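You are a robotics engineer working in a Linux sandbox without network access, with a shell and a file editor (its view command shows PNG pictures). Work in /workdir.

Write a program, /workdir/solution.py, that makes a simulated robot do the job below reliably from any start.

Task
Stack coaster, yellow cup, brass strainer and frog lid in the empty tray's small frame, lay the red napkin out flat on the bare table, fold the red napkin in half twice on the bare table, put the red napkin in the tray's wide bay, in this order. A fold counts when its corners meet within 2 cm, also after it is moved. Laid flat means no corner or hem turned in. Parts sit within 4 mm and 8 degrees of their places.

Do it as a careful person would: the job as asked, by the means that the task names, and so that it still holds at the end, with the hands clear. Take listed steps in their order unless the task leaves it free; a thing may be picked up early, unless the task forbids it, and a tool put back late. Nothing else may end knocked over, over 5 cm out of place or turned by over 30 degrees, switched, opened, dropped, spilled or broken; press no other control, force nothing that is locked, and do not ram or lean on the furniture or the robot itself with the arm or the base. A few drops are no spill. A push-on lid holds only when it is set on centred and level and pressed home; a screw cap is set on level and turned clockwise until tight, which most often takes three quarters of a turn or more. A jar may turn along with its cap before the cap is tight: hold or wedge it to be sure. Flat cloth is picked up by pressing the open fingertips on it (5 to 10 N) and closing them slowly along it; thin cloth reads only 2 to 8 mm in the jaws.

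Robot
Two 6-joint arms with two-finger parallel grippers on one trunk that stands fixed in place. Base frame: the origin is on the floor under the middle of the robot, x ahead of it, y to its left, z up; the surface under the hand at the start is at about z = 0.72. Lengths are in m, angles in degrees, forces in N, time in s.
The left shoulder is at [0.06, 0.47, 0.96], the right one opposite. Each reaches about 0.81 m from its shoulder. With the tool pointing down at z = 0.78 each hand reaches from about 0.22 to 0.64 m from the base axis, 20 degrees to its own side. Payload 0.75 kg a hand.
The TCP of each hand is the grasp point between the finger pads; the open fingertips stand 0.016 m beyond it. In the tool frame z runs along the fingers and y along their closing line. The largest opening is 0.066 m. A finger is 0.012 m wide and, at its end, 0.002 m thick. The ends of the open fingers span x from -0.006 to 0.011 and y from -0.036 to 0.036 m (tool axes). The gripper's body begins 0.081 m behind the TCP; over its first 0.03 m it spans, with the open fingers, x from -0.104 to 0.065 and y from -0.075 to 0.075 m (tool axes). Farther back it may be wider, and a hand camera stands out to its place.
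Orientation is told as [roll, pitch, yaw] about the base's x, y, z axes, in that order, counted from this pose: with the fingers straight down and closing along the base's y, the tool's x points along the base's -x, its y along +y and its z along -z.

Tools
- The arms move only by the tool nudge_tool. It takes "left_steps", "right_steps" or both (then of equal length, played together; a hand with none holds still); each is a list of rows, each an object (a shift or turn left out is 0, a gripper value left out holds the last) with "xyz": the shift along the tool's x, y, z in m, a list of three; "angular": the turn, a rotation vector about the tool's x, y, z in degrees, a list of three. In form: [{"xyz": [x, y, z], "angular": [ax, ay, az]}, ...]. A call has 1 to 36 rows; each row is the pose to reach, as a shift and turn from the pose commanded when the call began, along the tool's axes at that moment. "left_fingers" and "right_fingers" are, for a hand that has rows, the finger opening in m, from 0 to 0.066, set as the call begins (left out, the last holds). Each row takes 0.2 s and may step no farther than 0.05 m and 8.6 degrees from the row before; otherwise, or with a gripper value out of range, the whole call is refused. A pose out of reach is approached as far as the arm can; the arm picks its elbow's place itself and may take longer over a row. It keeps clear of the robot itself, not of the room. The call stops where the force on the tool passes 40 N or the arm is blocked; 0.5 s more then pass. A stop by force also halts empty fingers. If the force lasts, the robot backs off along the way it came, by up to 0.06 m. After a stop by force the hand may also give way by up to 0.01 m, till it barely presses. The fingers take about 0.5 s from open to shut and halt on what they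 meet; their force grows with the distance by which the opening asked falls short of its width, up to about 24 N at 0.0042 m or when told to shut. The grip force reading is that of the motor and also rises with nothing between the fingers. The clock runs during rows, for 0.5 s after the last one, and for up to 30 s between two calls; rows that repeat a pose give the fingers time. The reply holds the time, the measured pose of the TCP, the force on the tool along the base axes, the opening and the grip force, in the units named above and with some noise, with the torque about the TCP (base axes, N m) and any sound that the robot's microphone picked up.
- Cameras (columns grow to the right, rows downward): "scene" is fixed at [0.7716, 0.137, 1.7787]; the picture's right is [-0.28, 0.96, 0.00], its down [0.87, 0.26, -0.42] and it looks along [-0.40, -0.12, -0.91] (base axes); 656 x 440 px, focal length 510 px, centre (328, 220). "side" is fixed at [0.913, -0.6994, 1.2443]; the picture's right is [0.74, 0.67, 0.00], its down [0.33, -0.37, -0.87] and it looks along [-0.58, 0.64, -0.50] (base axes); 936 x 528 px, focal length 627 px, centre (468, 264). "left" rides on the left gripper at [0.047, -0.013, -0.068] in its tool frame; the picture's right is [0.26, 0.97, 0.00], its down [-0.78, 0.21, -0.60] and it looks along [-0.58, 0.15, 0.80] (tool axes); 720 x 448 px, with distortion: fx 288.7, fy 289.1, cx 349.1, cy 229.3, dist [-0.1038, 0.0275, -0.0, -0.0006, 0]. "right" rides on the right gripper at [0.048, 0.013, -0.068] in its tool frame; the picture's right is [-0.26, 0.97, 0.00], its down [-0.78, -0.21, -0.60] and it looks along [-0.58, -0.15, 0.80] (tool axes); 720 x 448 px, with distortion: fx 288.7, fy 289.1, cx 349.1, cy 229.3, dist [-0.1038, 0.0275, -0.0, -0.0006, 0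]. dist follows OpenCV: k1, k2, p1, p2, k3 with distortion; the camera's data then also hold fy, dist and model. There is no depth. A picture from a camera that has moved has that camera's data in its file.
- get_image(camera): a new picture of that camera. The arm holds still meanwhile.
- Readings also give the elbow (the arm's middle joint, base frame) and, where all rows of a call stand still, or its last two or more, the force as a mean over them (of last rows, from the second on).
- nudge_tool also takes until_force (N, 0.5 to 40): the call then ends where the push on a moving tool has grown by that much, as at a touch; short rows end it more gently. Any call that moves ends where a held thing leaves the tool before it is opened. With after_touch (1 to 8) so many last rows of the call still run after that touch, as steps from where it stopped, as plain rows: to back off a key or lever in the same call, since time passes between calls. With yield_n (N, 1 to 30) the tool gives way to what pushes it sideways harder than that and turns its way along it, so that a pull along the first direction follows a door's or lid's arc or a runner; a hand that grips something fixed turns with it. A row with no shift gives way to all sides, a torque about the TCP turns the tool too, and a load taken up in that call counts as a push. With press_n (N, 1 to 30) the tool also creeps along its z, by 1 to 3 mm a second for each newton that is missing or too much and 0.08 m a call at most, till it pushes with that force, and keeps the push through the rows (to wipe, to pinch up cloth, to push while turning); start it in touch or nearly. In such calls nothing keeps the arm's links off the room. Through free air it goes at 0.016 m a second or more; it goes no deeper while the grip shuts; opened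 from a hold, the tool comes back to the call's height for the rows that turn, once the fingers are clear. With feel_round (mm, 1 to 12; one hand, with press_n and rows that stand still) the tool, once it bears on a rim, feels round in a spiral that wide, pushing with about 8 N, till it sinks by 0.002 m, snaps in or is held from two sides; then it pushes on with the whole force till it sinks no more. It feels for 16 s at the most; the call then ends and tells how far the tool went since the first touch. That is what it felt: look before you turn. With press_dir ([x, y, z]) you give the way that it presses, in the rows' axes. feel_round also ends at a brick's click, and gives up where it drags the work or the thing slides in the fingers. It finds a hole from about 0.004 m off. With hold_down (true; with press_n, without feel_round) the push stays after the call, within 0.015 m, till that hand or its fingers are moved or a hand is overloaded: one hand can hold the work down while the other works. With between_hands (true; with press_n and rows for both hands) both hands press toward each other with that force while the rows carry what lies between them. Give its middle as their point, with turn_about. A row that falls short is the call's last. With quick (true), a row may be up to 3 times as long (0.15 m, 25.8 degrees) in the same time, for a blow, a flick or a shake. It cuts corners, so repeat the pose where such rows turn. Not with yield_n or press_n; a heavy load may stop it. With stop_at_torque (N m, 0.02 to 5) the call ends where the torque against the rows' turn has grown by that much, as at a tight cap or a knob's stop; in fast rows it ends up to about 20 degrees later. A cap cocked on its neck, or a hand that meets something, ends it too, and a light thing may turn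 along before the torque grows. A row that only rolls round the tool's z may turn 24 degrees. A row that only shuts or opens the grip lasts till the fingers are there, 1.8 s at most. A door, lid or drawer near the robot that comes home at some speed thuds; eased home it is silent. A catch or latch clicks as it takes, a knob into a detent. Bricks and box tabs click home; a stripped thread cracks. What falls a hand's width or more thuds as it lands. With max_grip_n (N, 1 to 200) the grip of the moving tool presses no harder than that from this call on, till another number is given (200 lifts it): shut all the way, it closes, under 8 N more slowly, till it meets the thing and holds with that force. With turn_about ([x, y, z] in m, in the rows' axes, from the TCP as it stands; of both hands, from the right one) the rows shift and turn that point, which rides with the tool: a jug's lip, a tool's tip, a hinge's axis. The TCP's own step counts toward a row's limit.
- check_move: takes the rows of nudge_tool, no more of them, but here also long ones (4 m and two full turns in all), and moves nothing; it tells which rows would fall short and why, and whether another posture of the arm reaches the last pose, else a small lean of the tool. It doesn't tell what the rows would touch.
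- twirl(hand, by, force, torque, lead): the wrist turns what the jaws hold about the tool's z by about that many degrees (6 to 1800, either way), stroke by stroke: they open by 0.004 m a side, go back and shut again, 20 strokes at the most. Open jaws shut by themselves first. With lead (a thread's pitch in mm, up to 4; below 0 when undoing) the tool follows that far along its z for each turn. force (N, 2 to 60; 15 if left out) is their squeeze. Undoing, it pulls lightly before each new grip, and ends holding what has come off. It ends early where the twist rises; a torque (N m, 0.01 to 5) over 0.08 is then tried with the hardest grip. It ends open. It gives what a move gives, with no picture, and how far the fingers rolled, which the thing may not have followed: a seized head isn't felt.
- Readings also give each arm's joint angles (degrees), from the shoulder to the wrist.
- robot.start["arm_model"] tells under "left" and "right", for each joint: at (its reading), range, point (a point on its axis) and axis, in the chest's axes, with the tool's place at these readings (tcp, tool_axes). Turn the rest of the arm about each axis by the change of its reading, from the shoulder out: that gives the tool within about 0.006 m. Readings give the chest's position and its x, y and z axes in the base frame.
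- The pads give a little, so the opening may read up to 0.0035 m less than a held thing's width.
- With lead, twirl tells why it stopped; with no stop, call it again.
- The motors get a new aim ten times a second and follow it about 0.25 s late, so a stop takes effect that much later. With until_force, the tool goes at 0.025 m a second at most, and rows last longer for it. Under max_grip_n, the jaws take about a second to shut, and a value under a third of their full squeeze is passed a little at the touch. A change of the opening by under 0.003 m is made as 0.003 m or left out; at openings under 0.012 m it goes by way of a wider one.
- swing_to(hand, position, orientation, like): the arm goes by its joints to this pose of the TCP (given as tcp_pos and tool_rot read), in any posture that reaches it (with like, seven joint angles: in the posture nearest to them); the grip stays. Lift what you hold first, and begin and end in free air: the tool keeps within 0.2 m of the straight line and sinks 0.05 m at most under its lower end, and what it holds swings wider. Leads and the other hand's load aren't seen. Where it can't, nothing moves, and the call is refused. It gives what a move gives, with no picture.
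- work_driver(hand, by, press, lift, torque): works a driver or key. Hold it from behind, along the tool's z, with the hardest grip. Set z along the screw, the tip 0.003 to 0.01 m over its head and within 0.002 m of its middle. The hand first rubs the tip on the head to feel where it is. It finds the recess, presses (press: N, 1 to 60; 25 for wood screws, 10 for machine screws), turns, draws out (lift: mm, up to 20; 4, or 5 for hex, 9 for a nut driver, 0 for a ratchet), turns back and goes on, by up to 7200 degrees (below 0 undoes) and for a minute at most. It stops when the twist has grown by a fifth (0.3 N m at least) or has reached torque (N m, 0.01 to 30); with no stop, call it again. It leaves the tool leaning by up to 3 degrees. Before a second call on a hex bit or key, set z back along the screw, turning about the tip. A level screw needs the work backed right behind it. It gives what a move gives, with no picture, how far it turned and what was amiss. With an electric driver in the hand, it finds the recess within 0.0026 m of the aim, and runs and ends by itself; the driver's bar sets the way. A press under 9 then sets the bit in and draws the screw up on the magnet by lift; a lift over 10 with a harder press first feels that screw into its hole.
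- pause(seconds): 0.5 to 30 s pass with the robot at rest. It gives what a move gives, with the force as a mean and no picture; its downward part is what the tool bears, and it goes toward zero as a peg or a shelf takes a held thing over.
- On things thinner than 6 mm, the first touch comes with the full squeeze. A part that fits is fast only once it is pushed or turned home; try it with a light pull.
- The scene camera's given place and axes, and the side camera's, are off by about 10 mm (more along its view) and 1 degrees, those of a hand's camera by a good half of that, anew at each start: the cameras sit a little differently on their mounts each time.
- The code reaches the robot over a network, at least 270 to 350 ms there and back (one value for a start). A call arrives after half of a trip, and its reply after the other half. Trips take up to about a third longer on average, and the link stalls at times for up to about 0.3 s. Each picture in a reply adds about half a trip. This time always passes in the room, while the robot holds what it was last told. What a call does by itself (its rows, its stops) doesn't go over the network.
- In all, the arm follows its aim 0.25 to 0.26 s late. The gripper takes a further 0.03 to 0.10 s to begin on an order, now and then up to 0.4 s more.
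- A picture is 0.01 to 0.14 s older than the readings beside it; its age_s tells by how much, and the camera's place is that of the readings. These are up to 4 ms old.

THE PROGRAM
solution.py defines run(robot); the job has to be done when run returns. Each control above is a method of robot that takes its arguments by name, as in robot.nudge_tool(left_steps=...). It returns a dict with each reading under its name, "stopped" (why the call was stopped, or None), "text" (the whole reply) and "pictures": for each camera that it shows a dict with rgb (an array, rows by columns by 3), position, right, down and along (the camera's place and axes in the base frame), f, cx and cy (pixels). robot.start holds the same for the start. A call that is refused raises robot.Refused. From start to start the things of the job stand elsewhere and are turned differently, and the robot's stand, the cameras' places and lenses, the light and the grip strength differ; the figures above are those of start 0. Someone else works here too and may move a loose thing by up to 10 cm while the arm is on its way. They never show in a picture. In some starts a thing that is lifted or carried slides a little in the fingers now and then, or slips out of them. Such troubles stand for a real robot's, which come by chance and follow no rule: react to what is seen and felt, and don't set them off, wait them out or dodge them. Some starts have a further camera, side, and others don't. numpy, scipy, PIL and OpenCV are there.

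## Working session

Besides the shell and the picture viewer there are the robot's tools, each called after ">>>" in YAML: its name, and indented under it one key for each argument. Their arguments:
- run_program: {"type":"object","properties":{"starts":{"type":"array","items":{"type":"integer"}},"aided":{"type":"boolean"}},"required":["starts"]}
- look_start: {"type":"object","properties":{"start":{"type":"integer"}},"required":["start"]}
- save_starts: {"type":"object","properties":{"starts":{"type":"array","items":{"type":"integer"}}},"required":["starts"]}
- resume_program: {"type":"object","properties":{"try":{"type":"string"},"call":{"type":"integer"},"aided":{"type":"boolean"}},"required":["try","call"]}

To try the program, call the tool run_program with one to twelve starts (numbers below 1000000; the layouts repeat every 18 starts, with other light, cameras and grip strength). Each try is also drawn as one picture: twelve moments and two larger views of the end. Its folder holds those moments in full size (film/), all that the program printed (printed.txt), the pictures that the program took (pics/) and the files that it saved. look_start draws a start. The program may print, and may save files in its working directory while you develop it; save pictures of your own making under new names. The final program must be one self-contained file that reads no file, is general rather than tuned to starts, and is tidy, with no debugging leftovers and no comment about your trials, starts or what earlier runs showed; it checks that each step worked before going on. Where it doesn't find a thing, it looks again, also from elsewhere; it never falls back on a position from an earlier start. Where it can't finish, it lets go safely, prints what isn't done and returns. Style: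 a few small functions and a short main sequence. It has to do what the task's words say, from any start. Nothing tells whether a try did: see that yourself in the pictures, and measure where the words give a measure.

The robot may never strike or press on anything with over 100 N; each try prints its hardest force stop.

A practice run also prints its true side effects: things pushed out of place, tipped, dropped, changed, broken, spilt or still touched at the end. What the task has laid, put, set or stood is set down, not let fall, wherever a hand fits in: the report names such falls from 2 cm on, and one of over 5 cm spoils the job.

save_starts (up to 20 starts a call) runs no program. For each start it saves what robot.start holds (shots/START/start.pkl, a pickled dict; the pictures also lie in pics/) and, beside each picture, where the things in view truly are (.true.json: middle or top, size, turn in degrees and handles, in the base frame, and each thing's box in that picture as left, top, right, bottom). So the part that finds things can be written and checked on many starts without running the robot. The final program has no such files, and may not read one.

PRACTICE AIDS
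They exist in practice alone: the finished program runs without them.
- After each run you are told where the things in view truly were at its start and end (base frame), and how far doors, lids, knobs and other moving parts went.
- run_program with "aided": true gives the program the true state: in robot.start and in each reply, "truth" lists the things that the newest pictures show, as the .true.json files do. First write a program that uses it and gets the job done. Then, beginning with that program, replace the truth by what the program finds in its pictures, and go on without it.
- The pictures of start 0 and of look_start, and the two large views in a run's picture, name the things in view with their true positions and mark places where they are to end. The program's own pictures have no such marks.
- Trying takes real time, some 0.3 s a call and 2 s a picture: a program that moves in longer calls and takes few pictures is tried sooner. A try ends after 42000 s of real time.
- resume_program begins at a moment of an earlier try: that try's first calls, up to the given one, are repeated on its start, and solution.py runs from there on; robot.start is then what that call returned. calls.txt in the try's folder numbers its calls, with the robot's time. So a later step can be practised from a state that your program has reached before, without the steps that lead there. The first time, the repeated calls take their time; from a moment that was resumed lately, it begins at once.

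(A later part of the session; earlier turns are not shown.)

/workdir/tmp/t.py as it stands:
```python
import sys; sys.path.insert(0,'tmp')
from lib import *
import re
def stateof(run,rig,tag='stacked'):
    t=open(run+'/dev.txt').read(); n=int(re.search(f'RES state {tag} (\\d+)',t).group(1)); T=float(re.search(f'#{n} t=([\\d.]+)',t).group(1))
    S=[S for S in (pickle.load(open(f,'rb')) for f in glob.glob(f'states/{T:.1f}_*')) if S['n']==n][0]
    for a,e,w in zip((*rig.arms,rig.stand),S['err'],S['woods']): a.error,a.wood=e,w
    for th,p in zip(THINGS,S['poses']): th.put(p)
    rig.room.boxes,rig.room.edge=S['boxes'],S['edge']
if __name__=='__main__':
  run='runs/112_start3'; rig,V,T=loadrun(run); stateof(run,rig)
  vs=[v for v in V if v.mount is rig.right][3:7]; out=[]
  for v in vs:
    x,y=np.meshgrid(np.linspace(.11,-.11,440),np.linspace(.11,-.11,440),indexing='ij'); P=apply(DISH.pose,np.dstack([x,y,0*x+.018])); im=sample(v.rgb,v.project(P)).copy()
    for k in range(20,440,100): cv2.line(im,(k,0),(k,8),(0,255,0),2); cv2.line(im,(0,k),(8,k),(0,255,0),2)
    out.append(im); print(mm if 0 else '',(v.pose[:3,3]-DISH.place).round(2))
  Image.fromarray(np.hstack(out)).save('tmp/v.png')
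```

>>> run_program:
  starts: [79,80,81,82,83,84,85,86,87,88,89,93]
  aided: true

```text
start 79: the program ran to its end; ended at 801 s after 437 calls; force stops 0; side effects: guest napkin is still touched; picture: runs/203_start79/film.png
truly, at the start (base frame, m): wooden coaster middle [0.594, 0.277, 0.728], turned -64.0 degrees; yellow guest cup middle [0.617, 0.148, 0.745], turned 167.0 degrees; brass strainer middle [0.501, 0.061, 0.736], turned 85.0 degrees; frog lid middle [0.324, 0.02, 0.737], turned 76.0 degrees; red napkin middle [0.499, -0.266, 0.738], its own corners [[0.482, -0.162, 0.749], [0.396, -0.269, 0.748], [0.516, -0.373, 0.725], [0.603, -0.25, 0.73]], 31% lying open; bare table top [0.493, 0.04, 0.72], turned -90.0 degrees; tray's wide bay top [0.385, 0.364, 0.726], turned -90.0 degrees; guest tray middle [0.385, 0.32, 0.728], turned -90.0 degrees; bamboo dish middle [0.5, -0.269, 0.731], turned -127.0 degrees; spare wooden slat middle [0.692, 0.385, 0.886], turned -90.0 degrees; white tea cup middle [0.702, 0.458, 0.872], turned 145.0 degrees
truly, at the end (base frame, m): wooden coaster middle [0.386, 0.225, 0.734], turned -90.0 degrees; yellow guest cup middle [0.385, 0.226, 0.765], turned 132.0 degrees; brass strainer middle [0.384, 0.226, 0.784], turned 94.0 degrees; frog lid middle [0.384, 0.224, 0.811], turned 129.0 degrees; red napkin middle [0.383, -0.035, 0.726], its own corners [[0.449, 0.025, 0.726], [0.452, 0.009, 0.721], [0.439, -0.012, 0.774], [0.441, -0.01, 0.76]], 27% lying open; bare table top [0.493, 0.04, 0.72], turned -90.0 degrees; tray's wide bay top [0.385, 0.364, 0.726], turned -90.0 degrees; bamboo dish middle [0.501, -0.269, 0.731], turned -127.0 degrees; guest tray middle [0.385, 0.32, 0.728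], turned -90.0 degrees; moss-glazed tasting cup middle [0.799, -0.031, 0.754], turned 150.0 degrees; wooden tea tray middle [0.815, 0.015, 0.73], turned -91.0 degrees; white-rimmed tasting cup middle [0.795, 0.153, 0.754], turned -160.0 degrees; pitted tasting cup middle [0.827, 0.057, 0.756], turned 175.0 degrees; black tasting cup middle [0.824, -0.13, 0.756], turned 125.0 degrees
truly, parts that move: tea scale tare button slides from 0 (shut) to 2 (open) mm: -0 at the start, -0 to -0 on the way, -0 at the end

start 80: the program ran to its end; ended at 514 s after 280 calls; force stops 0; side effects: none; picture: runs/203_start80/film.png
truly, at the start (base frame, m): wooden coaster middle [0.657, 0.248, 0.728], turned 128.0 degrees; yellow guest cup middle [0.572, 0.064, 0.745], turned -68.0 degrees; brass strainer middle [0.431, 0.086, 0.736], turned 15.0 degrees; frog lid middle [0.372, -0.037, 0.737], turned 28.0 degrees; red napkin middle [0.461, -0.353, 0.738], its own corners [[0.388, -0.277, 0.749], [0.378, -0.414, 0.748], [0.536, -0.43, 0.725], [0.537, -0.28, 0.73]], 31% lying open; bare table top [0.493, 0.04, 0.72], turned -90.0 degrees; tray's wide bay top [0.385, 0.364, 0.726], turned -90.0 degrees; guest tray middle [0.385, 0.32, 0.728], turned -90.0 degrees; bamboo dish middle [0.464, -0.354, 0.731], turned -92.0 degrees
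truly, at the end (base frame, m): wooden coaster middle [0.388, 0.225, 0.734], turned -90.0 degrees; yellow guest cup middle [0.387, 0.225, 0.765], turned -107.0 degrees; brass strainer middle [0.387, 0.224, 0.784], turned 25.0 degrees; frog lid middle [0.388, 0.223, 0.811], turned 94.0 degrees; red napkin middle [0.364, -0.058, 0.728], its own corners [[0.447, 0.01, 0.721], [0.329, -0.14, 0.742], [0.439, 0.021, 0.724], [0.445, 0.004, 0.724]], 29% lying open; bare table top [0.493, 0.04, 0.72], turned -90.0 degrees; tray's wide bay top [0.386, 0.363, 0.726], turned -90.0 degrees; bamboo dish middle [0.464, -0.354, 0.731], turned -92.0 degrees; guest tray middle [0.387, 0.319, 0.728], turned -90.0 degrees; moss-glazed tasting cup middle [0.799, -0.031, 0.754], turned 150.0 degrees; wooden tea tray middle [0.815, 0.015, 0.73], turned -91.0 degrees; black tasting cup middle [0.824, -0.13, 0.756], turned 125.0 degrees; pitted tasting cup middle [0.827, 0.058, 0.756], turned 175.0 degrees; white-rimmed tasting cup middle [0.795, 0.153, 0.754], turned -160.0 degrees; tea serving jug middle [0.813, -0.269, 0.764], turned -130.0 degrees
truly, parts that move: tea scale tare button slides from 0 (shut) to 2 (open) mm: -0 at the start, -0 to -0 on the way, -0 at the end

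start 81: the program ran to its end; ended at 660 s after 360 calls; force stops 0; side effects: none; picture: runs/203_start81/film.png
truly, at the start (base frame, m): wooden coaster middle [0.688, 0.188, 0.728], turned -2.0 degrees; yellow guest cup middle [0.61, -0.067, 0.745], turned -25.0 degrees; brass strainer middle [0.486, -0.085, 0.736], turned -78.0 degrees; frog lid middle [0.357, -0.051, 0.737], turned 148.0 degrees; red napkin middle [0.455, -0.385, 0.738], its own corners [[0.391, -0.301, 0.749], [0.366, -0.436, 0.748], [0.521, -0.471, 0.725], [0.539, -0.322, 0.73]], 32% lying open; bare table top [0.493, -0.06, 0.72], turned -90.0 degrees; tray's wide bay top [0.385, 0.264, 0.726], turned -90.0 degrees; bamboo dish middle [0.458, -0.387, 0.731], turned -98.0 degrees; purple-banded tea cup middle [0.665, 0.435, 0.876], turned 171.0 degrees; wood-grain tea cup middle [0.711, 0.513, 0.87], turned 170.0 degrees; loop-handled frog bowl middle [0.711, 0.583, 0.835], turned -167.0 degrees; koi mug middle [0.752, 0.474, 0.896], turned 145.0 degrees
truly, at the end (base frame, m): wooden coaster middle [0.385, 0.127, 0.734], turned 90.0 degrees; yellow guest cup middle [0.385, 0.127, 0.765], turned 37.0 degrees; brass strainer middle [0.386, 0.127, 0.784], turned -120.0 degrees; frog lid middle [0.386, 0.127, 0.811], turned 73.0 degrees; red napkin middle [0.422, -0.253, 0.73], its own corners [[0.383, -0.07, 0.737], [0.327, -0.3, 0.721], [0.43, -0.439, 0.73], [0.587, -0.235, 0.721]], 71% lying open; bare table top [0.493, -0.06, 0.72], turned -90.0 degrees; tray's wide bay top [0.386, 0.265, 0.726], turned -90.0 degrees; bamboo dish middle [0.458, -0.387, 0.731], turned -98.0 degrees; box lid middle [0.62, -0.63, 0.806], turned -85.0 degrees; gift box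 middle [0.62, -0.63, 0.768], turned -85.0 degrees; guest tray middle [0.386, 0.221, 0.728], turned -90.0 degrees; tea serving jug middle [0.813, -0.369, 0.764], turned -130.0 degrees; slop bowl middle [0.83, -0.55, 0.755], turned -90.0 degrees; black tasting cup middle [0.824, -0.23, 0.756], turned 125.0 degrees
truly, parts that move: tea scale tare button slides from 0 (shut) to 2 (open) mm: -0 at the start, -0 to -0 on the way, -0 at the end

start 82: the program ran to its end; ended at 531 s after 276 calls; force stops 0; side effects: none; picture: runs/203_start82/film.png
truly, at the start (base frame, m): wooden coaster middle [0.609, 0.159, 0.728], turned -112.0 degrees; yellow guest cup middle [0.548, 0.054, 0.745], turned -56.0 degrees; brass strainer middle [0.45, -0.07, 0.736], turned -137.0 degrees; frog lid middle [0.358, -0.062, 0.737], turned 112.0 degrees; red napkin middle [0.438, -0.402, 0.738], its own corners [[0.39, -0.308, 0.749], [0.342, -0.437, 0.748], [0.489, -0.497, 0.725], [0.532, -0.353, 0.73]], 31% lying open; bare table top [0.493, -0.06, 0.72], turned -90.0 degrees; tray's wide bay top [0.385, 0.264, 0.726], turned -90.0 degrees; guest tray middle [0.385, 0.22, 0.728], turned -90.0 degrees; bamboo dish middle [0.441, -0.404, 0.731], turned -108.0 degrees; spare wooden slat middle [0.691, 0.285, 0.886], turned -90.0 degrees
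truly, at the end (base frame, m): wooden coaster middle [0.385, 0.127, 0.734], turned -90.0 degrees; yellow guest cup middle [0.385, 0.126, 0.765], turned -90.0 degrees; brass strainer middle [0.383, 0.126, 0.784], turned -164.0 degrees; frog lid middle [0.383, 0.126, 0.811], turned 86.0 degrees; red napkin middle [0.379, -0.082, 0.723], its own corners [[0.451, 0.065, 0.725], [0.447, 0.054, 0.721], [0.44, -0.22, 0.721], [0.442, -0.21, 0.73]], 50% lying open; bare table top [0.493, -0.06, 0.72], turned -90.0 degrees; tray's wide bay top [0.385, 0.264, 0.726], turned -90.0 degrees; guest tray middle [0.385, 0.22, 0.728], turned -90.0 degrees; bamboo dish middle [0.441, -0.404, 0.731], turned -108.0 degrees

start 83: the program ran to its end; ended at 362 s after 201 calls; force stops 0; side effects: none; picture: runs/203_start83/film.png
truly, at the start (base frame, m): wooden coaster middle [0.56, 0.356, 0.728], turned -164.0 degrees; yellow guest cup middle [0.623, 0.19, 0.745], turned 65.0 degrees; brass strainer middle [0.452, 0.204, 0.736], turned 111.0 degrees; frog lid middle [0.376, 0.208, 0.737], turned -87.0 degrees; red napkin middle [0.473, -0.171, 0.738], its own corners [[0.427, -0.076, 0.749], [0.376, -0.204, 0.748], [0.52, -0.268, 0.725], [0.568, -0.125, 0.73]], 31% lying open; bare table top [0.493, 0.14, 0.72], turned -90.0 degrees; tray's wide bay top [0.385, 0.464, 0.726], turned -90.0 degrees; guest tray middle [0.385, 0.42, 0.728], turned -90.0 degrees; spare wooden slat middle [0.692, 0.485, 0.886], turned -90.0 degrees; bamboo dish middle [0.475, -0.173, 0.731], turned -110.0 degrees; white tea cup middle [0.702, 0.558, 0.872], turned 145.0 degrees; purple-banded tea cup middle [0.665, 0.635, 0.876], turned 171.0 degrees; two-frog rock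 figurine middle [0.781, 0.522, 0.823], turned -90.0 degrees; wide white-rimmed tea cup middle [0.76, 0.582, 0.838], turned -176.0 degrees; frog tomato figurine middle [0.775, 0.596, 0.873], turned -143.0 degrees; rose-glazed tea cup middle [0.73, 0.636, 0.837], turned -135.0 degrees
truly, at the end (base frame, m): wooden coaster middle [0.386, 0.325, 0.734], turned -90.0 degrees; yellow guest cup middle [0.386, 0.324, 0.765], turned 29.0 degrees; brass strainer middle [0.386, 0.323, 0.784], turned 121.0 degrees; frog lid middle [0.386, 0.324, 0.811], turned -61.0 degrees; red napkin middle [0.35, -0.11, 0.737], its own corners [[0.303, -0.13, 0.723], [0.344, -0.179, 0.721], [0.411, -0.124, 0.721], [0.396, 0.025, 0.726]], 34% lying open; bare table top [0.493, 0.14, 0.72], turned -90.0 degrees; tray's wide bay top [0.385, 0.464, 0.726], turned -90.0 degrees; bamboo dish middle [0.475, -0.173, 0.731], turned -110.0 degrees; box lid middle [0.62, -0.43, 0.806], turned -85.0 degrees; gift box middle [0.62, -0.43, 0.768], turned -85.0 degrees; guest tray middle [0.385, 0.42, 0.728], turned -90.0 degrees
truly, parts that move: tea scale tare button slides from 0 (shut) to 2 (open) mm: -0 at the start, -0 to -0 on the way, -0 at the end

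start 84: the program ran to its end; ended at 502 s after 265 calls; force stops 0; side effects: none; picture: runs/203_start84/film.png
truly, at the start (base frame, m): wooden coaster middle [0.642, 0.348, 0.728], turned 148.0 degrees; yellow guest cup middle [0.649, 0.216, 0.745], turned 34.0 degrees; brass strainer middle [0.412, 0.226, 0.736], turned 47.0 degrees; frog lid middle [0.557, 0.168, 0.737], turned 86.0 degrees; red napkin middle [0.606, -0.19, 0.738], its own corners [[0.508, -0.15, 0.749], [0.556, -0.28, 0.748], [0.706, -0.231, 0.725], [0.646, -0.093, 0.73]], 32% lying open; bare table top [0.593, 0.14, 0.72], turned -90.0 degrees; tray's wide bay top [0.485, 0.464, 0.726], turned -90.0 degrees; guest tray middle [0.485, 0.42, 0.728], turned -90.0 degrees; bamboo dish middle [0.609, -0.19, 0.731], turned -68.0 degrees
truly, at the end (base frame, m): wooden coaster middle [0.483, 0.326, 0.734], turned -90.0 degrees; yellow guest cup middle [0.483, 0.325, 0.765], turned 68.0 degrees; brass strainer middle [0.483, 0.326, 0.784], turned 62.0 degrees; frog lid middle [0.484, 0.327, 0.811], turned -175.0 degrees; red napkin middle [0.462, -0.196, 0.733], its own corners [[0.44, -0.238, 0.725], [0.505, -0.374, 0.722], [0.513, -0.136, 0.721], [0.403, -0.062, 0.721]], 50% lying open; bare table top [0.593, 0.14, 0.72], turned -90.0 degrees; tray's wide bay top [0.484, 0.464, 0.726], turned -90.0 degrees; bamboo dish middle [0.609, -0.19, 0.731], turned -68.0 degrees; box lid middle [0.72, -0.43, 0.806], turned -85.0 degrees; gift box middle [0.72, -0.43, 0.768], turned -85.0 degrees; rubber stamp middle [0.89, -0.51, 0.759], turned -90.0 degrees; slop bowl middle [0.93, -0.35, 0.755], turned -90.0 degrees
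truly, parts that move: tea scale tare button slides from 0 (shut) to 2 (open) mm: -0 at the start, -0 to -0 on the way, -0 at the end

start 85: the program ran to its end; ended at 248 s after 115 calls; force stops 0; side effects: none; picture: runs/203_start85/film.png
truly, at the start (base frame, m): wooden coaster middle [0.427, 0.164, 0.728], turned 154.0 degrees; yellow guest cup middle [0.625, 0.213, 0.745], turned 80.0 degrees; brass strainer middle [0.518, 0.205, 0.736], turned 169.0 degrees; frog lid middle [0.614, 0.353, 0.737], turned -107.0 degrees; red napkin middle [0.493, -0.187, 0.738], its own corners [[0.414, -0.117, 0.749], [0.416, -0.255, 0.748], [0.574, -0.259, 0.725], [0.563, -0.109, 0.73]], 31% lying open; bare table top [0.493, 0.14, 0.72], turned -90.0 degrees; tray's wide bay top [0.385, 0.464, 0.726], turned -90.0 degrees; guest tray middle [0.385, 0.42, 0.728], turned -90.0 degrees; bamboo dish middle [0.496, -0.188, 0.731], turned -87.0 degrees; spare wooden slat middle [0.692, 0.485, 0.886], turned -90.0 degrees
truly, at the end (base frame, m): wooden coaster middle [0.384, 0.326, 0.734], turned -90.0 degrees; yellow guest cup middle [0.383, 0.328, 0.768], turned 172.0 degrees; brass strainer middle [0.518, 0.205, 0.736], turned 169.0 degrees; frog lid middle [0.614, 0.353, 0.737], turned -107.0 degrees; red napkin middle [0.493, -0.187, 0.738], its own corners [[0.414, -0.117, 0.749], [0.416, -0.255, 0.748], [0.574, -0.259, 0.725], [0.563, -0.109, 0.73]], 31% lying open; bare table top [0.493, 0.14, 0.72], turned -90.0 degrees; tray's wide bay top [0.385, 0.465, 0.726], turned -90.0 degrees; guest tray middle [0.385, 0.421, 0.728], turned -90.0 degrees; spare wooden slat middle [0.692, 0.485, 0.886], turned -90.0 degrees; white tea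 cup middle [0.702, 0.558, 0.872], turned 145.0 degrees; purple-banded tea cup middle [0.665, 0.635, 0.876], turned 171.0 degrees; bamboo dish middle [0.496, -0.188, 0.731], turned -87.0 degrees; white-rimmed tasting cup middle [0.795, 0.253, 0.754], turned -160.0 degrees
truly, parts that move: tea scale tare button slides from 0 (shut) to 2 (open) mm: -0 at the start, -0 to -0 on the way, -0 at the end

start 86: the program ran to its end; ended at 643 s after 333 calls; force stops 0; side effects: none; picture: runs/203_start86/film.png
truly, at the start (base frame, m): wooden coaster middle [0.545, 0.385, 0.728], turned -138.0 degrees; yellow guest cup middle [0.568, 0.152, 0.745], turned 175.0 degrees; brass strainer middle [0.452, 0.167, 0.736], turned -127.0 degrees; frog lid middle [0.362, 0.115, 0.737], turned -78.0 degrees; red napkin middle [0.384, -0.202, 0.738], its own corners [[0.315, -0.122, 0.749], [0.299, -0.259, 0.748], [0.456, -0.283, 0.725], [0.464, -0.133, 0.73]], 31% lying open; bare table top [0.493, 0.14, 0.72], turned -90.0 degrees; tray's wide bay top [0.385, 0.464, 0.726], turned -90.0 degrees; bamboo dish middle [0.387, -0.203, 0.731], turned -94.0 degrees; guest tray middle [0.385, 0.42, 0.728], turned -90.0 degrees; spare wooden slat middle [0.692, 0.485, 0.886], turned -90.0 degrees
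truly, at the end (base frame, m): wooden coaster middle [0.385, 0.323, 0.734], turned -90.0 degrees; yellow guest cup middle [0.385, 0.322, 0.765], turned -133.0 degrees; brass strainer middle [0.385, 0.322, 0.784], turned -115.0 degrees; frog lid middle [0.385, 0.322, 0.811], turned -47.0 degrees; red napkin middle [0.34, 0.481, 0.738], its own corners [[0.443, 0.394, 0.732], [0.442, 0.391, 0.727], [0.239, 0.518, 0.724], [0.29, 0.561, 0.721]], 35% lying open; bare table top [0.493, 0.14, 0.72], turned -90.0 degrees; tray's wide bay top [0.385, 0.461, 0.726], turned -90.0 degrees; bamboo dish middle [0.387, -0.203, 0.731], turned -94.0 degrees; guest tray middle [0.385, 0.417, 0.728], turned -90.0 degrees
truly, parts that move: tea scale tare button slides from 0 (shut) to 2 (open) mm: -0 at the start, -0 to -0 on the way, -0 at the end

start 87: the program ran to its end; ended at 197 s after 84 calls; force stops 0; side effects: cup bark was pushed out of place; dish frog was pushed out of place; crate was pushed out of place; cup lotus was pushed out of place; cup carved was pushed out of place; picture: runs/203_start87/film.png
truly, at the start (base frame, m): wooden coaster middle [0.642, 0.343, 0.728], turned 5.0 degrees; yellow guest cup middle [0.613, 0.081, 0.745], turned -7.0 degrees; brass strainer middle [0.471, 0.174, 0.736], turned 147.0 degrees; frog lid middle [0.515, 0.046, 0.737], turned 133.0 degrees; red napkin middle [0.484, -0.222, 0.738], its own corners [[0.421, -0.137, 0.749], [0.394, -0.272, 0.748], [0.549, -0.308, 0.725], [0.568, -0.159, 0.73]], 31% lying open; bare table top [0.543, 0.09, 0.72], turned -90.0 degrees; tray's wide bay top [0.435, 0.414, 0.726], turned -90.0 degrees; bamboo dish middle [0.486, -0.223, 0.731], turned -99.0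 degrees; guest tray middle [0.435, 0.37, 0.728], turned -90.0 degrees
truly, at the end (base frame, m): wooden coaster middle [0.435, 0.276, 0.734], turned -89.0 degrees; yellow guest cup middle [0.707, 0.11, 0.745], turned -8.0 degrees; brass strainer middle [0.471, 0.174, 0.736], turned 147.0 degrees; frog lid middle [0.515, 0.046, 0.737], turned 133.0 degrees; red napkin middle [0.484, -0.222, 0.738], its own corners [[0.421, -0.137, 0.749], [0.394, -0.272, 0.748], [0.549, -0.308, 0.725], [0.568, -0.159, 0.73]], 31% lying open; bare table top [0.543, 0.09, 0.72], turned -90.0 degrees; tray's wide bay top [0.435, 0.414, 0.726], turned -90.0 degrees; guest tray middle [0.435, 0.37, 0.728], turned -90.0 degrees; bamboo dish middle [0.486, -0.223, 0.731], turned -99.0 degrees
truly, parts that move: tea scale tare button slides from 0 (shut) to 2 (open) mm: -0 at the start, -0 to -0 on the way, -0 at the end

start 88: the program ran to its end; ended at 894 s after 540 calls; force stops 0; side effects: none; picture: runs/203_start88/film.png
truly, at the start (base frame, m): wooden coaster middle [0.504, 0.226, 0.728], turned 80.0 degrees; yellow guest cup middle [0.518, -0.031, 0.745], turned -127.0 degrees; brass strainer middle [0.461, 0.059, 0.736], turned -8.0 degrees; frog lid middle [0.292, 0.017, 0.737], turned 68.0 degrees; red napkin middle [0.444, -0.344, 0.738], its own corners [[0.369, -0.27, 0.749], [0.364, -0.408, 0.748], [0.522, -0.419, 0.725], [0.518, -0.268, 0.73]], 31% lying open; bare table top [0.443, -0.01, 0.72], turned -90.0 degrees; tray's wide bay top [0.335, 0.314, 0.726], turned -90.0 degrees; bamboo dish middle [0.447, -0.345, 0.731], turned -90.0 degrees; guest tray middle [0.335, 0.27, 0.728], turned -90.0 degrees
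truly, at the end (base frame, m): wooden coaster middle [0.334, 0.175, 0.734], turned 90.0 degrees; yellow guest cup middle [0.333, 0.175, 0.765], turned -86.0 degrees; brass strainer middle [0.333, 0.174, 0.784], turned 8.0 degrees; frog lid middle [0.332, 0.174, 0.811], turned 71.0 degrees; red napkin middle [0.275, 0.328, 0.739], its own corners [[0.243, 0.211, 0.75], [0.252, 0.447, 0.731], [0.367, 0.248, 0.742], [0.189, 0.385, 0.717]], 29% lying open; bare table top [0.443, -0.01, 0.72], turned -90.0 degrees; tray's wide bay top [0.335, 0.314, 0.726], turned -90.0 degrees; guest tray middle [0.335, 0.27, 0.728], turned -90.0 degrees; bamboo dish middle [0.447, -0.345, 0.731], turned -90.0 degrees
truly, parts that move: tea scale tare button slides from 0 (shut) to 2 (open) mm: -0 at the start, -0 to -0 on the way, -0 at the end

start 89: the program ran to its end; ended at 445 s after 225 calls; force stops 1, the hardest at 44 N; side effects: none; picture: runs/203_start89/film.png
truly, at the start (base frame, m): wooden coaster middle [0.534, 0.303, 0.728], turned 107.0 degrees; yellow guest cup middle [0.534, 0.176, 0.745], turned 163.0 degrees; brass strainer middle [0.458, 0.067, 0.736], turned 55.0 degrees; frog lid middle [0.287, 0.162, 0.737], turned -83.0 degrees; red napkin middle [0.323, -0.311, 0.738], its own corners [[0.264, -0.223, 0.749], [0.231, -0.357, 0.748], [0.383, -0.4, 0.725], [0.41, -0.252, 0.73]], 31% lying open; bare table top [0.443, 0.09, 0.72], turned -90.0 degrees; tray's wide bay top [0.335, 0.414, 0.726], turned -90.0 degrees; bamboo dish middle [0.325, -0.312, 0.731], turned -102.0 degrees; guest tray middle [0.335, 0.37, 0.728], turned -90.0 degrees
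truly, at the end (base frame, m): wooden coaster middle [0.337, 0.276, 0.734], turned 89.0 degrees; yellow guest cup middle [0.337, 0.275, 0.765], turned 159.0 degrees; brass strainer middle [0.336, 0.273, 0.784], turned 67.0 degrees; frog lid middle [0.336, 0.274, 0.811], turned -48.0 degrees; red napkin middle [0.407, -0.149, 0.726], its own corners [[0.607, -0.152, 0.725], [0.413, 0.042, 0.723], [0.219, -0.154, 0.721], [0.409, -0.328, 0.747]], 94% lying open; bare table top [0.443, 0.09, 0.72], turned -90.0 degrees; tray's wide bay top [0.335, 0.415, 0.726], turned -90.0 degrees; bamboo dish middle [0.326, -0.312, 0.731], turned -102.0 degrees; moss-glazed tasting cup middle [0.749, 0.019, 0.754], turned 150.0 degrees; guest tray middle [0.335, 0.371, 0.728], turned -90.0 degrees; wooden tea tray middle [0.765, 0.065, 0.73], turned -91.0 degrees; pitted tasting cup middle [0.777, 0.107, 0.756], turned 175.0 degrees; white-rimmed tasting cup middle [0.745, 0.203, 0.754], turned -160.0 degrees; black tasting cup middle [0.774, -0.08, 0.756], turned 125.0 degrees; tea serving jug middle [0.763, -0.219, 0.764], turned -130.0 degrees

start 93: the program ran to its end; ended at 302 s after 171 calls; force stops 0; side effects: none; picture: runs/203_start93/film.png
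truly, at the start (base frame, m): wooden coaster middle [0.629, 0.334, 0.728], turned -34.0 degrees; yellow guest cup middle [0.627, 0.224, 0.745], turned -83.0 degrees; brass strainer middle [0.566, 0.04, 0.736], turned 46.0 degrees; frog lid middle [0.452, 0.105, 0.737], turned -124.0 degrees; red napkin middle [0.468, -0.21, 0.738], its own corners [[0.384, -0.147, 0.749], [0.396, -0.284, 0.748], [0.555, -0.275, 0.725], [0.531, -0.126, 0.73]], 31% lying open; bare table top [0.543, 0.09, 0.72], turned -90.0 degrees; tray's wide bay top [0.435, 0.414, 0.726], turned -90.0 degrees; bamboo dish middle [0.471, -0.211, 0.731], turned -82.0 degrees; guest tray middle [0.435, 0.37, 0.728], turned -90.0 degrees; spare wooden slat middle [0.742, 0.435, 0.886], turned -90.0 degrees; white tea cup middle [0.752, 0.508, 0.872], turned 145.0 degrees
truly, at the end (base frame, m): wooden coaster middle [0.435, 0.274, 0.734], turned 90.0 degrees; yellow guest cup middle [0.435, 0.275, 0.765], turned -116.0 degrees; brass strainer middle [0.436, 0.276, 0.784], turned 109.0 degrees; frog lid middle [0.452, 0.105, 0.737], turned -124.0 degrees; red napkin middle [0.468, -0.21, 0.738], its own corners [[0.384, -0.147, 0.749], [0.396, -0.284, 0.748], [0.555, -0.275, 0.725], [0.531, -0.126, 0.73]], 31% lying open; bare table top [0.543, 0.09, 0.72], turned -90.0 degrees; tray's wide bay top [0.435, 0.413, 0.726], turned -90.0 degrees; bamboo dish middle [0.471, -0.211, 0.731], turned -82.0 degrees; guest tray middle [0.435, 0.369, 0.728], turned -90.0 degrees
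truly, parts that move: tea scale tare button slides from 0 (shut) to 2 (open) mm: -0 at the start, -0 to -0 on the way, -0 at the end
```

```bash
cd /workdir; for s in 79 80 81 82 83 84 85 86 87 88 89 93; do echo "== $s"; grep -E "^RES (P|Trouble|Error|F1|F2|STOW|laid|state|\w+ Trouble)" runs/203_start$s/dev.txt | cut -c1-170; done; cat src/e_stack.py
```

```text
== 79
RES P {'b1': 0.001, 'span': 0.008}
RES state stacked 145
RES laid [1, 2, 3, 0] [274, 255, 267, 276] [372, 386] [9, 19, 6, 4] (0.92, 0.74)
RES state laid 207
RES F1 True T-B left [-5, 14, 8] right [10, 13, 4]
RES state t1 394
RES fold_again Trouble no clear way for the arms
RES Trouble no clear way for the arms
== 80
RES P {'b1': -0.001, 'span': 0.016}
RES state stacked 144
RES laid [0, 1, 2, 3] [271, 266, 269, 277] [389, 376] [9, 1, 7, 2] (0.94, 0.732)
RES state laid 205
RES F1 True T-B left [-1, -7, 5] right [3, -7, 3]
RES state t1 237
RES fold_again Trouble no clear way for the arms
RES Trouble no clear way for the arms
== 81
RES P {'b1': 0.001, 'span': 0.008}
RES state stacked 260
RES lay_out Trouble the napkin does not lie flat
RES Trouble the napkin does not lie flat
== 82
RES P {'b1': -0.001, 'span': 0.016}
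RES state stacked 160
RES laid [1, 2, 3, 0] [264, 265, 273, 273] [371, 389] [3, 8, 4, 5] (0.93, 0.737)
RES state laid 222
RES F1 True T-B left [3, 12, 5] right [5, 13, 9]
RES state t1 255
RES F2 False 3D 282 xy 282 [[-3, 129, 1], [1, 141, 6], [4, -128, 10], [-2, -141, 1]]
RES state t2 272
RES Trouble F2
== 83
RES P {'b1': -0.001, 'span': 0.008}
RES state stacked 136
RES lay_out Trouble the napkin does not lie flat
RES Trouble the napkin does not lie flat
== 84
RES P {'b1': 0.001, 'span': 0.008}
RES state stacked 193
RES lay_out Trouble the napkin does not lie flat
RES Trouble the napkin does not lie flat
== 85
RES P {'b1': 0.001, 'span': 0.008}
RES Trouble the cup does not sit in its place
== 86
RES P {'b1': 0.001, 'span': 0.008}
RES state stacked 129
RES laid [1, 2, 3, 0] [274, 264, 269, 275] [378, 388] [3, 2, 2, 4] (0.95, 0.732)
RES state laid 176
RES F1 True T-B left [2, 10, 6] right [2, 7, 2]
RES state t1 228
RES F2 True 3D 76 xy 72 [[11, 23, 1], [15, 33, 7], [0, -30, 5], [-27, -26, 32]]
RES state t2 278
RES STOW 3D 239 xy 239 [[89, -75, 7], [90, -72, 12], [-64, 95, 1], [-114, 52, 4]] box [-151, -70] [65, 103] (0.35, 0.777)
RES Trouble the napkin has come unfolded
== 87
RES P {'b1': 0.001, 'span': 0.016}
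RES Trouble cannot reach the cup
== 88
RES P {'b1': 0.001, 'span': 0.008}
RES state stacked 220
RES laid [0, 1, 2, 3] [265, 256, 266, 272] [378, 369] [19, 1, 7, 3] (0.93, 0.739)
RES state laid 279
RES F1 True T-B left [9, -11, 9] right [0, -4, 4]
RES state t1 434
RES F2 False 3D 174 xy 174 [[5, 55, 1], [23, 38, 1], [38, 12, 35], [-66, -104, 6]]
RES state t2 484
RES STOW 3D 236 xy 236 [[-20, -112, 30], [-74, 62, -3], [104, -75, 22], [-11, 124, 11]] box [-154, -103] [32, 126] (0.29, 0.778)
RES Trouble the napkin has come unfolded
== 89
RES P {'b1': -0.001, 'span': 0.016}
RES state stacked 132
RES laid [1, 2, 3, 0] [274, 276, 259, 266] [371, 388] [3, 1, 27, 5] (0.94, 0.751)
RES state laid 220
RES fold_once Trouble no clear way for the arms
RES Trouble no clear way for the arms
== 93
RES P {'b1': -0.001, 'span': 0.008}
RES Trouble cannot find the strainer


# ---------------------------------------------------------------- the stack

# Height of the fingertips over a part's foot when it is held, and of its foot over the table in the stack.
GRIP = {COASTER: .0038, CUP: .031, STRAINER: .0235, LID: .0035}
SEAT = {COASTER: .006, CUP: .020, STRAINER: .048, LID: .0735}
# How much of a part's outline shows clearly when it sits in its place.
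CLEARLY = {COASTER: .62, CUP: .65, STRAINER: .55, LID: .5}
NO_WAY = 1e4


def seat(part):
    """The part's pose in the stack."""
    return TRAY.pose @ frame(position=[0, -.094, SEAT[part]])


def grip_pose(part, place, yaw, lean):
    sine = np.sin(np.radians(lean))
    return hand_pose(place + UP * (GRIP[part] + .007 * abs(sine)) + toward(yaw) * .006 * sine, yaw, lean)


def easiest(rig, arm, part, pose, lean, slack):
    """The heading at which the arm grips a part in this pose most easily, and what that costs."""
    outward = heading(pose[:3, 3] - arm.shoulder)
    turns = np.arange(-90, 91, 10) if part.round else np.add.outer([0, 180], [-slack, 0, slack]).ravel()
    yaws = outward + wrap(turns + (0 if part.round else heading(pose[:3, 0]) - outward))
    poses = [shifted(grip_pose(part, pose[:3, 3], yaw, lean), UP * rise) for yaw in yaws for rise in (0, .05)]
    over = rig.room.arm_strain(arm, np.array(poses), OPEN)[1].reshape(len(yaws), -1).max(1)
    costs = 3000 * np.maximum(over + .012, 0) + np.abs(yaws - outward) / 10 + NO_WAY * (over > .003)
    costs += 0 if part.round else 2 * np.abs(wrap(turns, 180))
    return costs.min(), yaws[costs.argmin()]


def plan_grip(rig, part, start, goal):
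    """The cost, arm, lean and headings of the best grip to take a part up and set it down at the goal."""
    plans = []
    for arm in rig.arms:
        for lean in range(-40, 56 if part is CUP else 46, 5):
            (cost, take), (more, put) = easiest(rig, arm, part, start, lean, 9), easiest(rig, arm, part, goal, lean, 0)
            plans.append((cost + more + abs(lean - 5) + 20 * (arm is rig.right), arm, lean, take, put))
    return min(plans, key=lambda plan: plan[0])


def find_again(rig, part):
    """Looks for a part that is not where it was, first with the scene camera, then with the hands'."""
    for arm in (None, *rig.arms):
        if arm:
            rig.travel({arm: aimed(at_height(TRAY.place + [.12, -.2, 0], 0), heading(TRAY.place - arm.shoulder), 20, .25)})
        view = rig.look(arm) if arm else look_over(rig)
        if find_parts(view, [part], DISH.place - [.25, .1, 0], TRAY.place + [.38, .2, 0]):
            stacked = norm((part.place - seat(part)[:3, 3])[:2]) < .03
            part.put(shifted(part.pose, UP * (SEAT[part] if stacked else .007) * (rig.room.top_near(part.place, 0) > TABLE)))
            if part.fit([view]) > 0.3:
                return
        park(rig)
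    raise Trouble(f"cannot find the {part.name}")


def still_there(part, view):
    """Refines a part's place in a picture. False if it is not to be seen near where it was."""
    before = part.pose
    part.put(before, part.LYING / 6)
    return part.fit([view]) > 0.25 and norm(part.place - before[:3, 3]) < 0.012


def holds(arm):
    return 0.046 < arm.width < 0.059


def take(rig, arm, part, yaw, lean):
    """Looks at a part on the way down to it, grips and lifts it. False if it had moved or is not held."""
    for rise in (.1, .02 + part.height):
        pose = shifted(grip_pose(part, part.place, yaw, lean), UP * rise)
        rig.travel({arm: pose if rise < .1 else aimed(pose[:3, 3] - UP * rise, yaw, lean, rise)},
                   over=.13 * (rise == .1), grip=OPEN)
        if not still_there(part, rig.look(arm)):
            return False
    goal = {arm: grip_pose(part, part.place, yaw, lean)}
    if rig.move(lifted(goal, .025), speed=0.07) and rig.lower(goal, within=.002):
        rig.stay([arm], grip=0, max_grip_n=22)
    across = level([0, 0, 0], heading(arm.pose[:3, 1]) - 90)
    centred = part.place + across[:3, 1] * ((arm.tip - part.place) @ across[:3, 1])
    part.in_hand = np.linalg.inv(arm.pose) @ shifted(across, centred)
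    rig.move(lifted(now([arm]), .025), speed=0.06, grip=None if holds(arm) else OPEN)
    return holds(arm)


def in_hand(rig, arm, part):
    """Measures how the part sits in the fingers."""
    part.put(arm.pose @ part.in_hand, part.LOOSE * (1 if part.round else np.array([1, .3, 1, .2, 1, .3])))
    if part.fit([rig.look(arm)], (24, 16, 10, 6, 4, 3)) > 0.25:
        part.in_hand = np.linalg.inv(arm.pose) @ part.pose


def carry(rig, arm, part, end):
    """Takes the held part low over whatever is in its way, to just above the hand's end pose."""
    way = [now([arm]), *fill([now([arm]), {arm: arm.halfway(arm.pose, end)}, {arm: end}], 0.02, 12)]
    feet = [(station[arm] @ part.in_hand)[:3, 3] for station in way]
    tops = [min(rig.room.top_near(foot, part.half.max() + .035), TABLE + .085) for foot in feet]
    rig.steer(*[lifted(station, top + .018 - foot[2]) for station, foot, top in zip(way, feet, tops)],
              give=(0.003, 10, 10, 5), speed=0.12)


def set_down(rig, arm, part, goal, yaw):
    """Carries the held part to its goal and sets it down there. False if it is lost on the way."""
    def hand(rise):
        spin = yaw + 90 - heading((goal @ np.linalg.inv(part.in_hand))[:3, 1])
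        spin = spin if part.round else 180 * round(spin / 180)
        return {arm: shifted(goal @ level([0, 0, 0], spin) @ np.linalg.inv(part.in_hand), UP * rise)}

    carry(rig, arm, part, hand(0)[arm])
    clear = rig.room.top_near(goal[:3, 3], 0) - goal[2, 3]
    for rise in (.024, .012):
        if not holds(arm):
            return False
        rig.move(hand(clear + rise), speed=0.06)
        in_hand(rig, arm, part)
    for attempt in range(3):
        rig.lower(hand(.002 * (part is LID)), min(clear, .003) + .005, .0008, part.in_hand[:3, 3])
        if norm((arm.pose @ part.in_hand - goal)[:2, 3]) < .0014:
            break
    held = holds(arm)
    part.put(arm.pose @ part.in_hand)
    rig.stay([arm], grip=arm.width + .008)
    rig.move(lifted(now([arm]), .02), speed=0.04)
    rig.move(lifted(now([arm]), .03), grip=OPEN)
    return held


def drag(rig, part, goal):
    """Draws a flat part over the table with shut fingertips."""
    arm = rig.left
    touch = unit(at_height(arm.shoulder - part.place, -TABLE)) * .01 + UP * part.hull[:, 2].max()
    outward, places = heading(part.place - arm.shoulder), np.linspace(part.place, goal[:3, 3], 5)
    way, strain = min((rig.ease([{arm: hand_pose(place + touch, outward + side, 30)} for place in places], HELD, 0)
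                       for side in (0, 45, 90)), key=lambda way: max(way[1], .002))
    if strain > Room.MARGIN:
        raise Trouble(f"cannot reach the {part.name}")
    rig.travel({arm: way[0][arm] @ frame(position=[.01, 0, -.07])}, grip=OPEN)
    if still_there(part, rig.look(arm)):
        rig.move(lifted(way[0], .02), lifted(way[0], .003), grip=0, speed=0.04)
        rig.press(arm, 4, 4)
        rig.move(*[lifted(station, arm.tip[2] - way[0][arm][2, 3]) for station in way[1:]], speed=0.04, **arm.pressing(4))
        rig.steer(lifted(now([arm]), .04), speed=0.08)


def bring_nearer(rig, part):
    """Moves a part that no hand can take to the stack to a free spot from which one can."""
    options = []
    for way in range(90, 300, 30):
        for distance in np.arange(.025, .23, .025):
            goal = shifted(part.pose, toward(way) * distance)
            if max(rig.room.top_near(point, .012) for point in apply(goal, part.hull[4::9])) == TABLE:
                cost = plan_grip(rig, part, goal, seat(part))[0] + 200 * distance
                options.append((cost + (plan_grip(rig, part, part.pose, goal)[0] if part.round else 0), goal))
            elif not part.round:
                break
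    cost, goal = min(options, key=lambda option: option[0], default=(NO_WAY, None))
    if cost >= NO_WAY:
        raise Trouble(f"cannot reach the {part.name}")
    if part.round:
        shift(rig, part, goal, *plan_grip(rig, part, part.pose, goal)[1:])
    else:
        drag(rig, part, goal)


def shift(rig, part, goal, arm, lean, taken, put):
    park(rig, [other for other in rig.arms if other is not arm])
    return take(rig, arm, part, taken, lean) and set_down(rig, arm, part, goal, put)


def seated(rig, arm, part, within):
    """Measures a part on the stack from two sides, and tells whether it sits in its place."""
    goal, views = seat(part), []
    outward = heading(goal[:3, 3] - arm.shoulder)
    for side in (-45, 35):
        rig.travel({arm: aimed(goal[:3, 3] + UP * part.height, outward + side, 0, .085)}, over=0)
        views.append(rig.look(arm))
    TRAY.put(TRAY.pose, TRAY.LYING / 4)
    TRAY.fit([view.without(part) for view in views])
    shape, sway = BORE if part is STRAINER else part, .12 if part is CUP else .005
    shape.put(seat(part), np.array([.003, .003, .001, sway, sway, .03]))
    clear = shape.fit(views, (8, 5, 4, 3)) > CLEARLY[part]
    good = clear and norm(shape.error[:2]) < within and norm(shape.error[3:5]) < .056 and abs(shape.error[5]) < .02
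    guesses = [(2 * good, shape.pose)]
    for by in [] if good else [0 * UP] + [toward(way) * far for way in range(0, 360, 60) for far in (.007, .015)]:
        shape.put(shifted(seat(part), by), part.LOOSE * [1, 1, .3, 1, 1, 2])
        guesses.append((shape.fit(views), shape.pose))
    part.put(max(guesses, key=lambda guess: guess[0])[1])
    return good


def stack(rig, part):
    """Puts one part on the stack."""
    mark(rig.room, *PARTS)
    del rig.room.boxes[part.name]
    for attempt in range(8):
        cost, *plan = plan_grip(rig, part, part.pose, seat(part))
        if cost >= NO_WAY:
            bring_nearer(rig, part)
        if cost >= NO_WAY or not shift(rig, part, seat(part), *plan):
            find_again(rig, part)
        elif seated(rig, plan[0], part, .0028 + .0002 * attempt):
            return mark(rig.room, part)
    raise Trouble(f"the {part.name} does not sit in its place")
```

```bash
cd /workdir && cat tmp/st.py; for s in 85 87 93; do echo "== $s"; python3 tmp/st.py 203_start$s 40 200 2>&1 | cut -c1-200 | tail -45; done
```

```text
import sys; sys.path.insert(0,'tmp')
from t import *
run=sys.argv[1]; lo=int(sys.argv[2]); hi=int(sys.argv[3])
start,P=pickle.load(open(run+'/log.pkl','rb')); T={t['name']:t for t in start['truth']}; last=None
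for n,cam,l,pic,tr in P:
    T.update({t['name']:t for t in tr or []})
    if lo<=n<=hi:
        tr_=np.array(T['guest tray']['centre']); s=[(k.split()[-1][:3],((np.array([*T[k]['centre'][:2],T[k]['foot_top_z'][0]])-[*tr_[:2],TABLE]-[0,-.094,SEAT[th]])*1000).round().astype(int).tolist(),T[k].get('tilt')) for k,th in NAMES.items() if th in PARTS and k in T and norm(np.array(T[k]['centre'][:2])-tr_[:2]+[0,.094])<.06]
        s=str(s)+str(tr_[:2])
        if s!=last: print(n,cam,l['left_grip_width'],s)
        last=s
== 85
Traceback (most recent call last):
  File "/workdir/tmp/st.py", line 4, in <module>
    start,P=pickle.load(open(run+'/log.pkl','rb')); T={t['name']:t for t in start['truth']}; last=None
                        ~~~~^^^^^^^^^^^^^^^^^^^^^
FileNotFoundError: [Errno 2] No such file or directory: '203_start85/log.pkl'
== 87
Traceback (most recent call last):
  File "/workdir/tmp/st.py", line 4, in <module>
    start,P=pickle.load(open(run+'/log.pkl','rb')); T={t['name']:t for t in start['truth']}; last=None
                        ~~~~^^^^^^^^^^^^^^^^^^^^^
FileNotFoundError: [Errno 2] No such file or directory: '203_start87/log.pkl'
== 93
Traceback (most recent call last):
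  File "/workdir/tmp/st.py", line 4, in <module>
    start,P=pickle.load(open(run+'/log.pkl','rb')); T={t['name']:t for t in start['truth']}; last=None
                        ~~~~^^^^^^^^^^^^^^^^^^^^^
FileNotFoundError: [Errno 2] No such file or directory: '203_start93/log.pkl'
```

```bash
cd /workdir && for s in 85 87 93; do echo "== $s"; python3 tmp/st.py runs/203_start$s 30 200 2>&1 | cut -c1-160 | tail -25; done; grep -v "ease\|miss" runs/203_start87/dev.txt | tail -32 | cut -c1-150
```

```text
== 85
37 left 0.0532 [('coa', [-2, -1, 34], 0)][0.385 0.42 ]
39 left 0.0532 [('coa', [0, 1, 22], 0)][0.385 0.42 ]
47 left 0.066 [('coa', [-1, -1, 0], 0)][0.385 0.421]
100 left 0.0476 [('coa', [-1, -1, 0], 0), ('cup', [-3, -3, 21], 87)][0.385 0.421]
102 left 0.0476 [('coa', [-1, -1, 0], 0), ('cup', [-4, 1, 15], 87)][0.385 0.421]
112 left 0.0656 [('coa', [-1, -1, 0], 0), ('cup', [-2, 1, -7], 84)][0.385 0.421]
== 87
35 scene 0.066 [][0.435 0.37 ]
52 left 0.053 [('coa', [0, 0, 38], 0)][0.435 0.37 ]
54 left 0.053 [('coa', [-1, -1, 23], 1)][0.435 0.37 ]
74 left 0.066 [('coa', [0, 0, 0], 0)][0.435 0.37 ]
== 93
38 left 0.0545 [('coa', [0, 1, 34], 1)][0.435 0.37 ]
40 left 0.0545 [('coa', [0, 2, 26], 1)][0.435 0.37 ]
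50 left 0.0658 [('coa', [0, 2, 0], 4)][0.435 0.37 ]
65 left 0.054 [('coa', [-3, 4, 30], 5)][0.435 0.369]
67 left 0.054 [('coa', [-1, 0, 20], 4)][0.435 0.369]
76 left 0.0658 [('coa', [1, -1, 0], 0)][0.435 0.369]
90 left 0.053 [('coa', [1, -1, 0], 0), ('cup', [1, 0, 31], 1)][0.435 0.369]
92 left 0.053 [('coa', [1, -1, 0], 0), ('cup', [1, 1, 19], 1)][0.435 0.369]
103 left 0.066 [('coa', [0, 0, 0], 0), ('cup', [-1, 1, 0], 0)][0.435 0.369]
118 left 0.051 [('coa', [0, 0, 0], 0), ('cup', [-1, 1, 0], 0), ('str', [2, 1, 50], 1)][0.435 0.369]
120 left 0.051 [('coa', [0, 0, 0], 0), ('cup', [-1, 1, 0], 0), ('str', [-3, -2, 44], 1)][0.435 0.369]
130 left 0.066 [('coa', [0, 0, 0], 0), ('cup', [-1, -1, 0], 0), ('str', [-2, -2, 0], 0)][0.435 0.369]
144 left 0.048 [('coa', [-1, -1, 0], 0), ('cup', [-1, -2, 0], 0), ('str', [9, -2, 45], 4)][0.435 0.369]
146 left 0.048 [('coa', [-1, -1, 0], 0), ('cup', [-1, -2, 0], 0), ('str', [7, -3, 37], 5)][0.435 0.369]
164 scene 0.0658 [('coa', [0, -1, 0], 0), ('cup', [0, 0, 0], 0), ('str', [1, 1, 0], 0)][0.435 0.369]
#54 pic {'camera': 'left'}
#55 t=129.4 rt=407 2 {} l:[0.4399, 0.2745, 0.7541][2.6, 33.3, 2.9] F[12.0, -4.3, -6.2] w0.053  
#56 t=130.4 rt=408 1 {} l:[0.4399, 0.2752, 0.7525][3.0, 33.0, 3.2] F[10.9, -3.6, -5.5] w0.053  
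#57 t=131.5 rt=408 1 {} l:[0.4411, 0.274, 0.7516][2.6, 32.3, 3.1] F[7.3, -3.2, -4.5] w0.053  
#58 t=132.6 rt=410 1 {} l:[0.4427, 0.2732, 0.7505][2.0, 31.8, 2.5] F[0.0, 0.2, 3.0] w0.053  
#59 t=133.8 rt=411 1 {} l:[0.442, 0.2722, 0.7565][1.8, 32.2, 2.7] F[4.2, -0.7, -5.8] w0.053  
#60 t=134.9 rt=412 1 {} l:[0.4424, 0.274, 0.7566][2.7, 32.1, 3.2] F[2.5, -1.6, -1.9] w0.053  
#61 t=136.1 rt=413 1 {} l:[0.4405, 0.2751, 0.7574][2.8, 32.6, 2.8] F[1.0, -0.9, 1.4] w0.053  
#62 t=137.2 rt=414 1 {} l:[0.4415, 0.2741, 0.7579][2.6, 32.5, 3.0] F[-8.2, 3.4, 1.7] w0.053  
#63 t=138.6 rt=415 3 {} l:[0.442, 0.2729, 0.7507][2.0, 32.3, 2.5] F[-6.6, 1.4, 3.2] w0.053  
#64 t=139.6 rt=416 1 {} l:[0.4398, 0.2742, 0.7518][2.3, 33.0, 2.6] F[11.0, -5.1, -7.0] w0.053  
#65 t=140.7 rt=417 1 {} l:[0.44, 0.2748, 0.7525][2.8, 32.8, 3.1] F[9.9, -4.1, -6.1] w0.053  
#66 t=141.8 rt=418 1 {} l:[0.4435, 0.2734, 0.7532][2.4, 31.8, 3.1] F[0.9, 0.2, -5.3] w0.053  
#67 t=143.0 rt=419 1 {} l:[0.4403, 0.2742, 0.7529][2.5, 32.6, 3.0] F[3.0, -1.1, -0.6] w0.053  
#68 t=144.1 rt=420 1 {} l:[0.441, 0.2737, 0.7537][2.4, 32.5, 2.9] F[-3.6, 0.6, 0.8] w0.053  
#69 t=145.4 rt=421 2 {} l:[0.4413, 0.2735, 0.7512][2.3, 32.5, 2.9] F[-9.7, 3.5, 4.0] w0.053  
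#70 t=146.6 rt=422 1 {'left_fingers': 0.061} l:[0.442, 0.2733, 0.7508][2.3, 32.4, 2.8] F[-5.9, 3.0, 2.7] w0.0611  ['left_mean force: [-8.67, 3.88, 3.4
#71 t=148.1 rt=423 3 {} l:[0.4414, 0.2736, 0.7685][2.2, 32.6, 2.6] F[10.1, -4.3, -6.1] w0.0611  
#72 t=149.3 rt=424 2 {'left_fingers': 0.066} l:[0.4417, 0.2742, 0.7971][2.5, 32.5, 2.7] F[11.3, -4.5, -4.6] w0.066  
#73 t=153.8 rt=426 18 {} l:[0.4316, 0.2854, 0.8431][0.8, 0.1, -68.7] F[9.2, -3.8, -2.0] w0.066  
#74 pic {'camera': 'left'}
#75 t=158.9 rt=430 18 {} l:[0.4236, 0.272, 0.8376][0.1, -0.6, 10.5] F[-2.8, 1.5, 1.3] w0.066  
#76 pic {'camera': 'left'}
#77 t=163.4 rt=433 14 {'left_fingers': 0.066} l:[0.5487, 0.1212, 0.8419][-1.3, -35.3, -31.8] F[0.0, 0.5, 3.1] w0.066  
#78 pic {'camera': 'left'}
#79 t=166.1 rt=436 6 {'left_fingers': 0.066} l:[0.6077, 0.0775, 0.8245][-1.5, -35.2, -32.1] F[-12.3, 8.0, 1.8] w0.066  
#80 pic {'camera': 'left'}
#81 t=173.0 rt=441 27 {'left_fingers': 0.066} l:[0.2031, 0.2059, 0.9782][1.4, -4.9, -63.5] F[3.6, -7.5, 0.0] w0.066  
#82 t=174.7 rt=442 4 {'left_fingers': 0.066} l:[0.1534, 0.2205, 0.9891][1.2, -1.1, -67.1] F[2.6, -7.3, -0.4] w0.066  
#83 pic {'camera': 'scene'}
RES Trouble cannot reach the cup
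#84 pic {'camera': 'side'}
```

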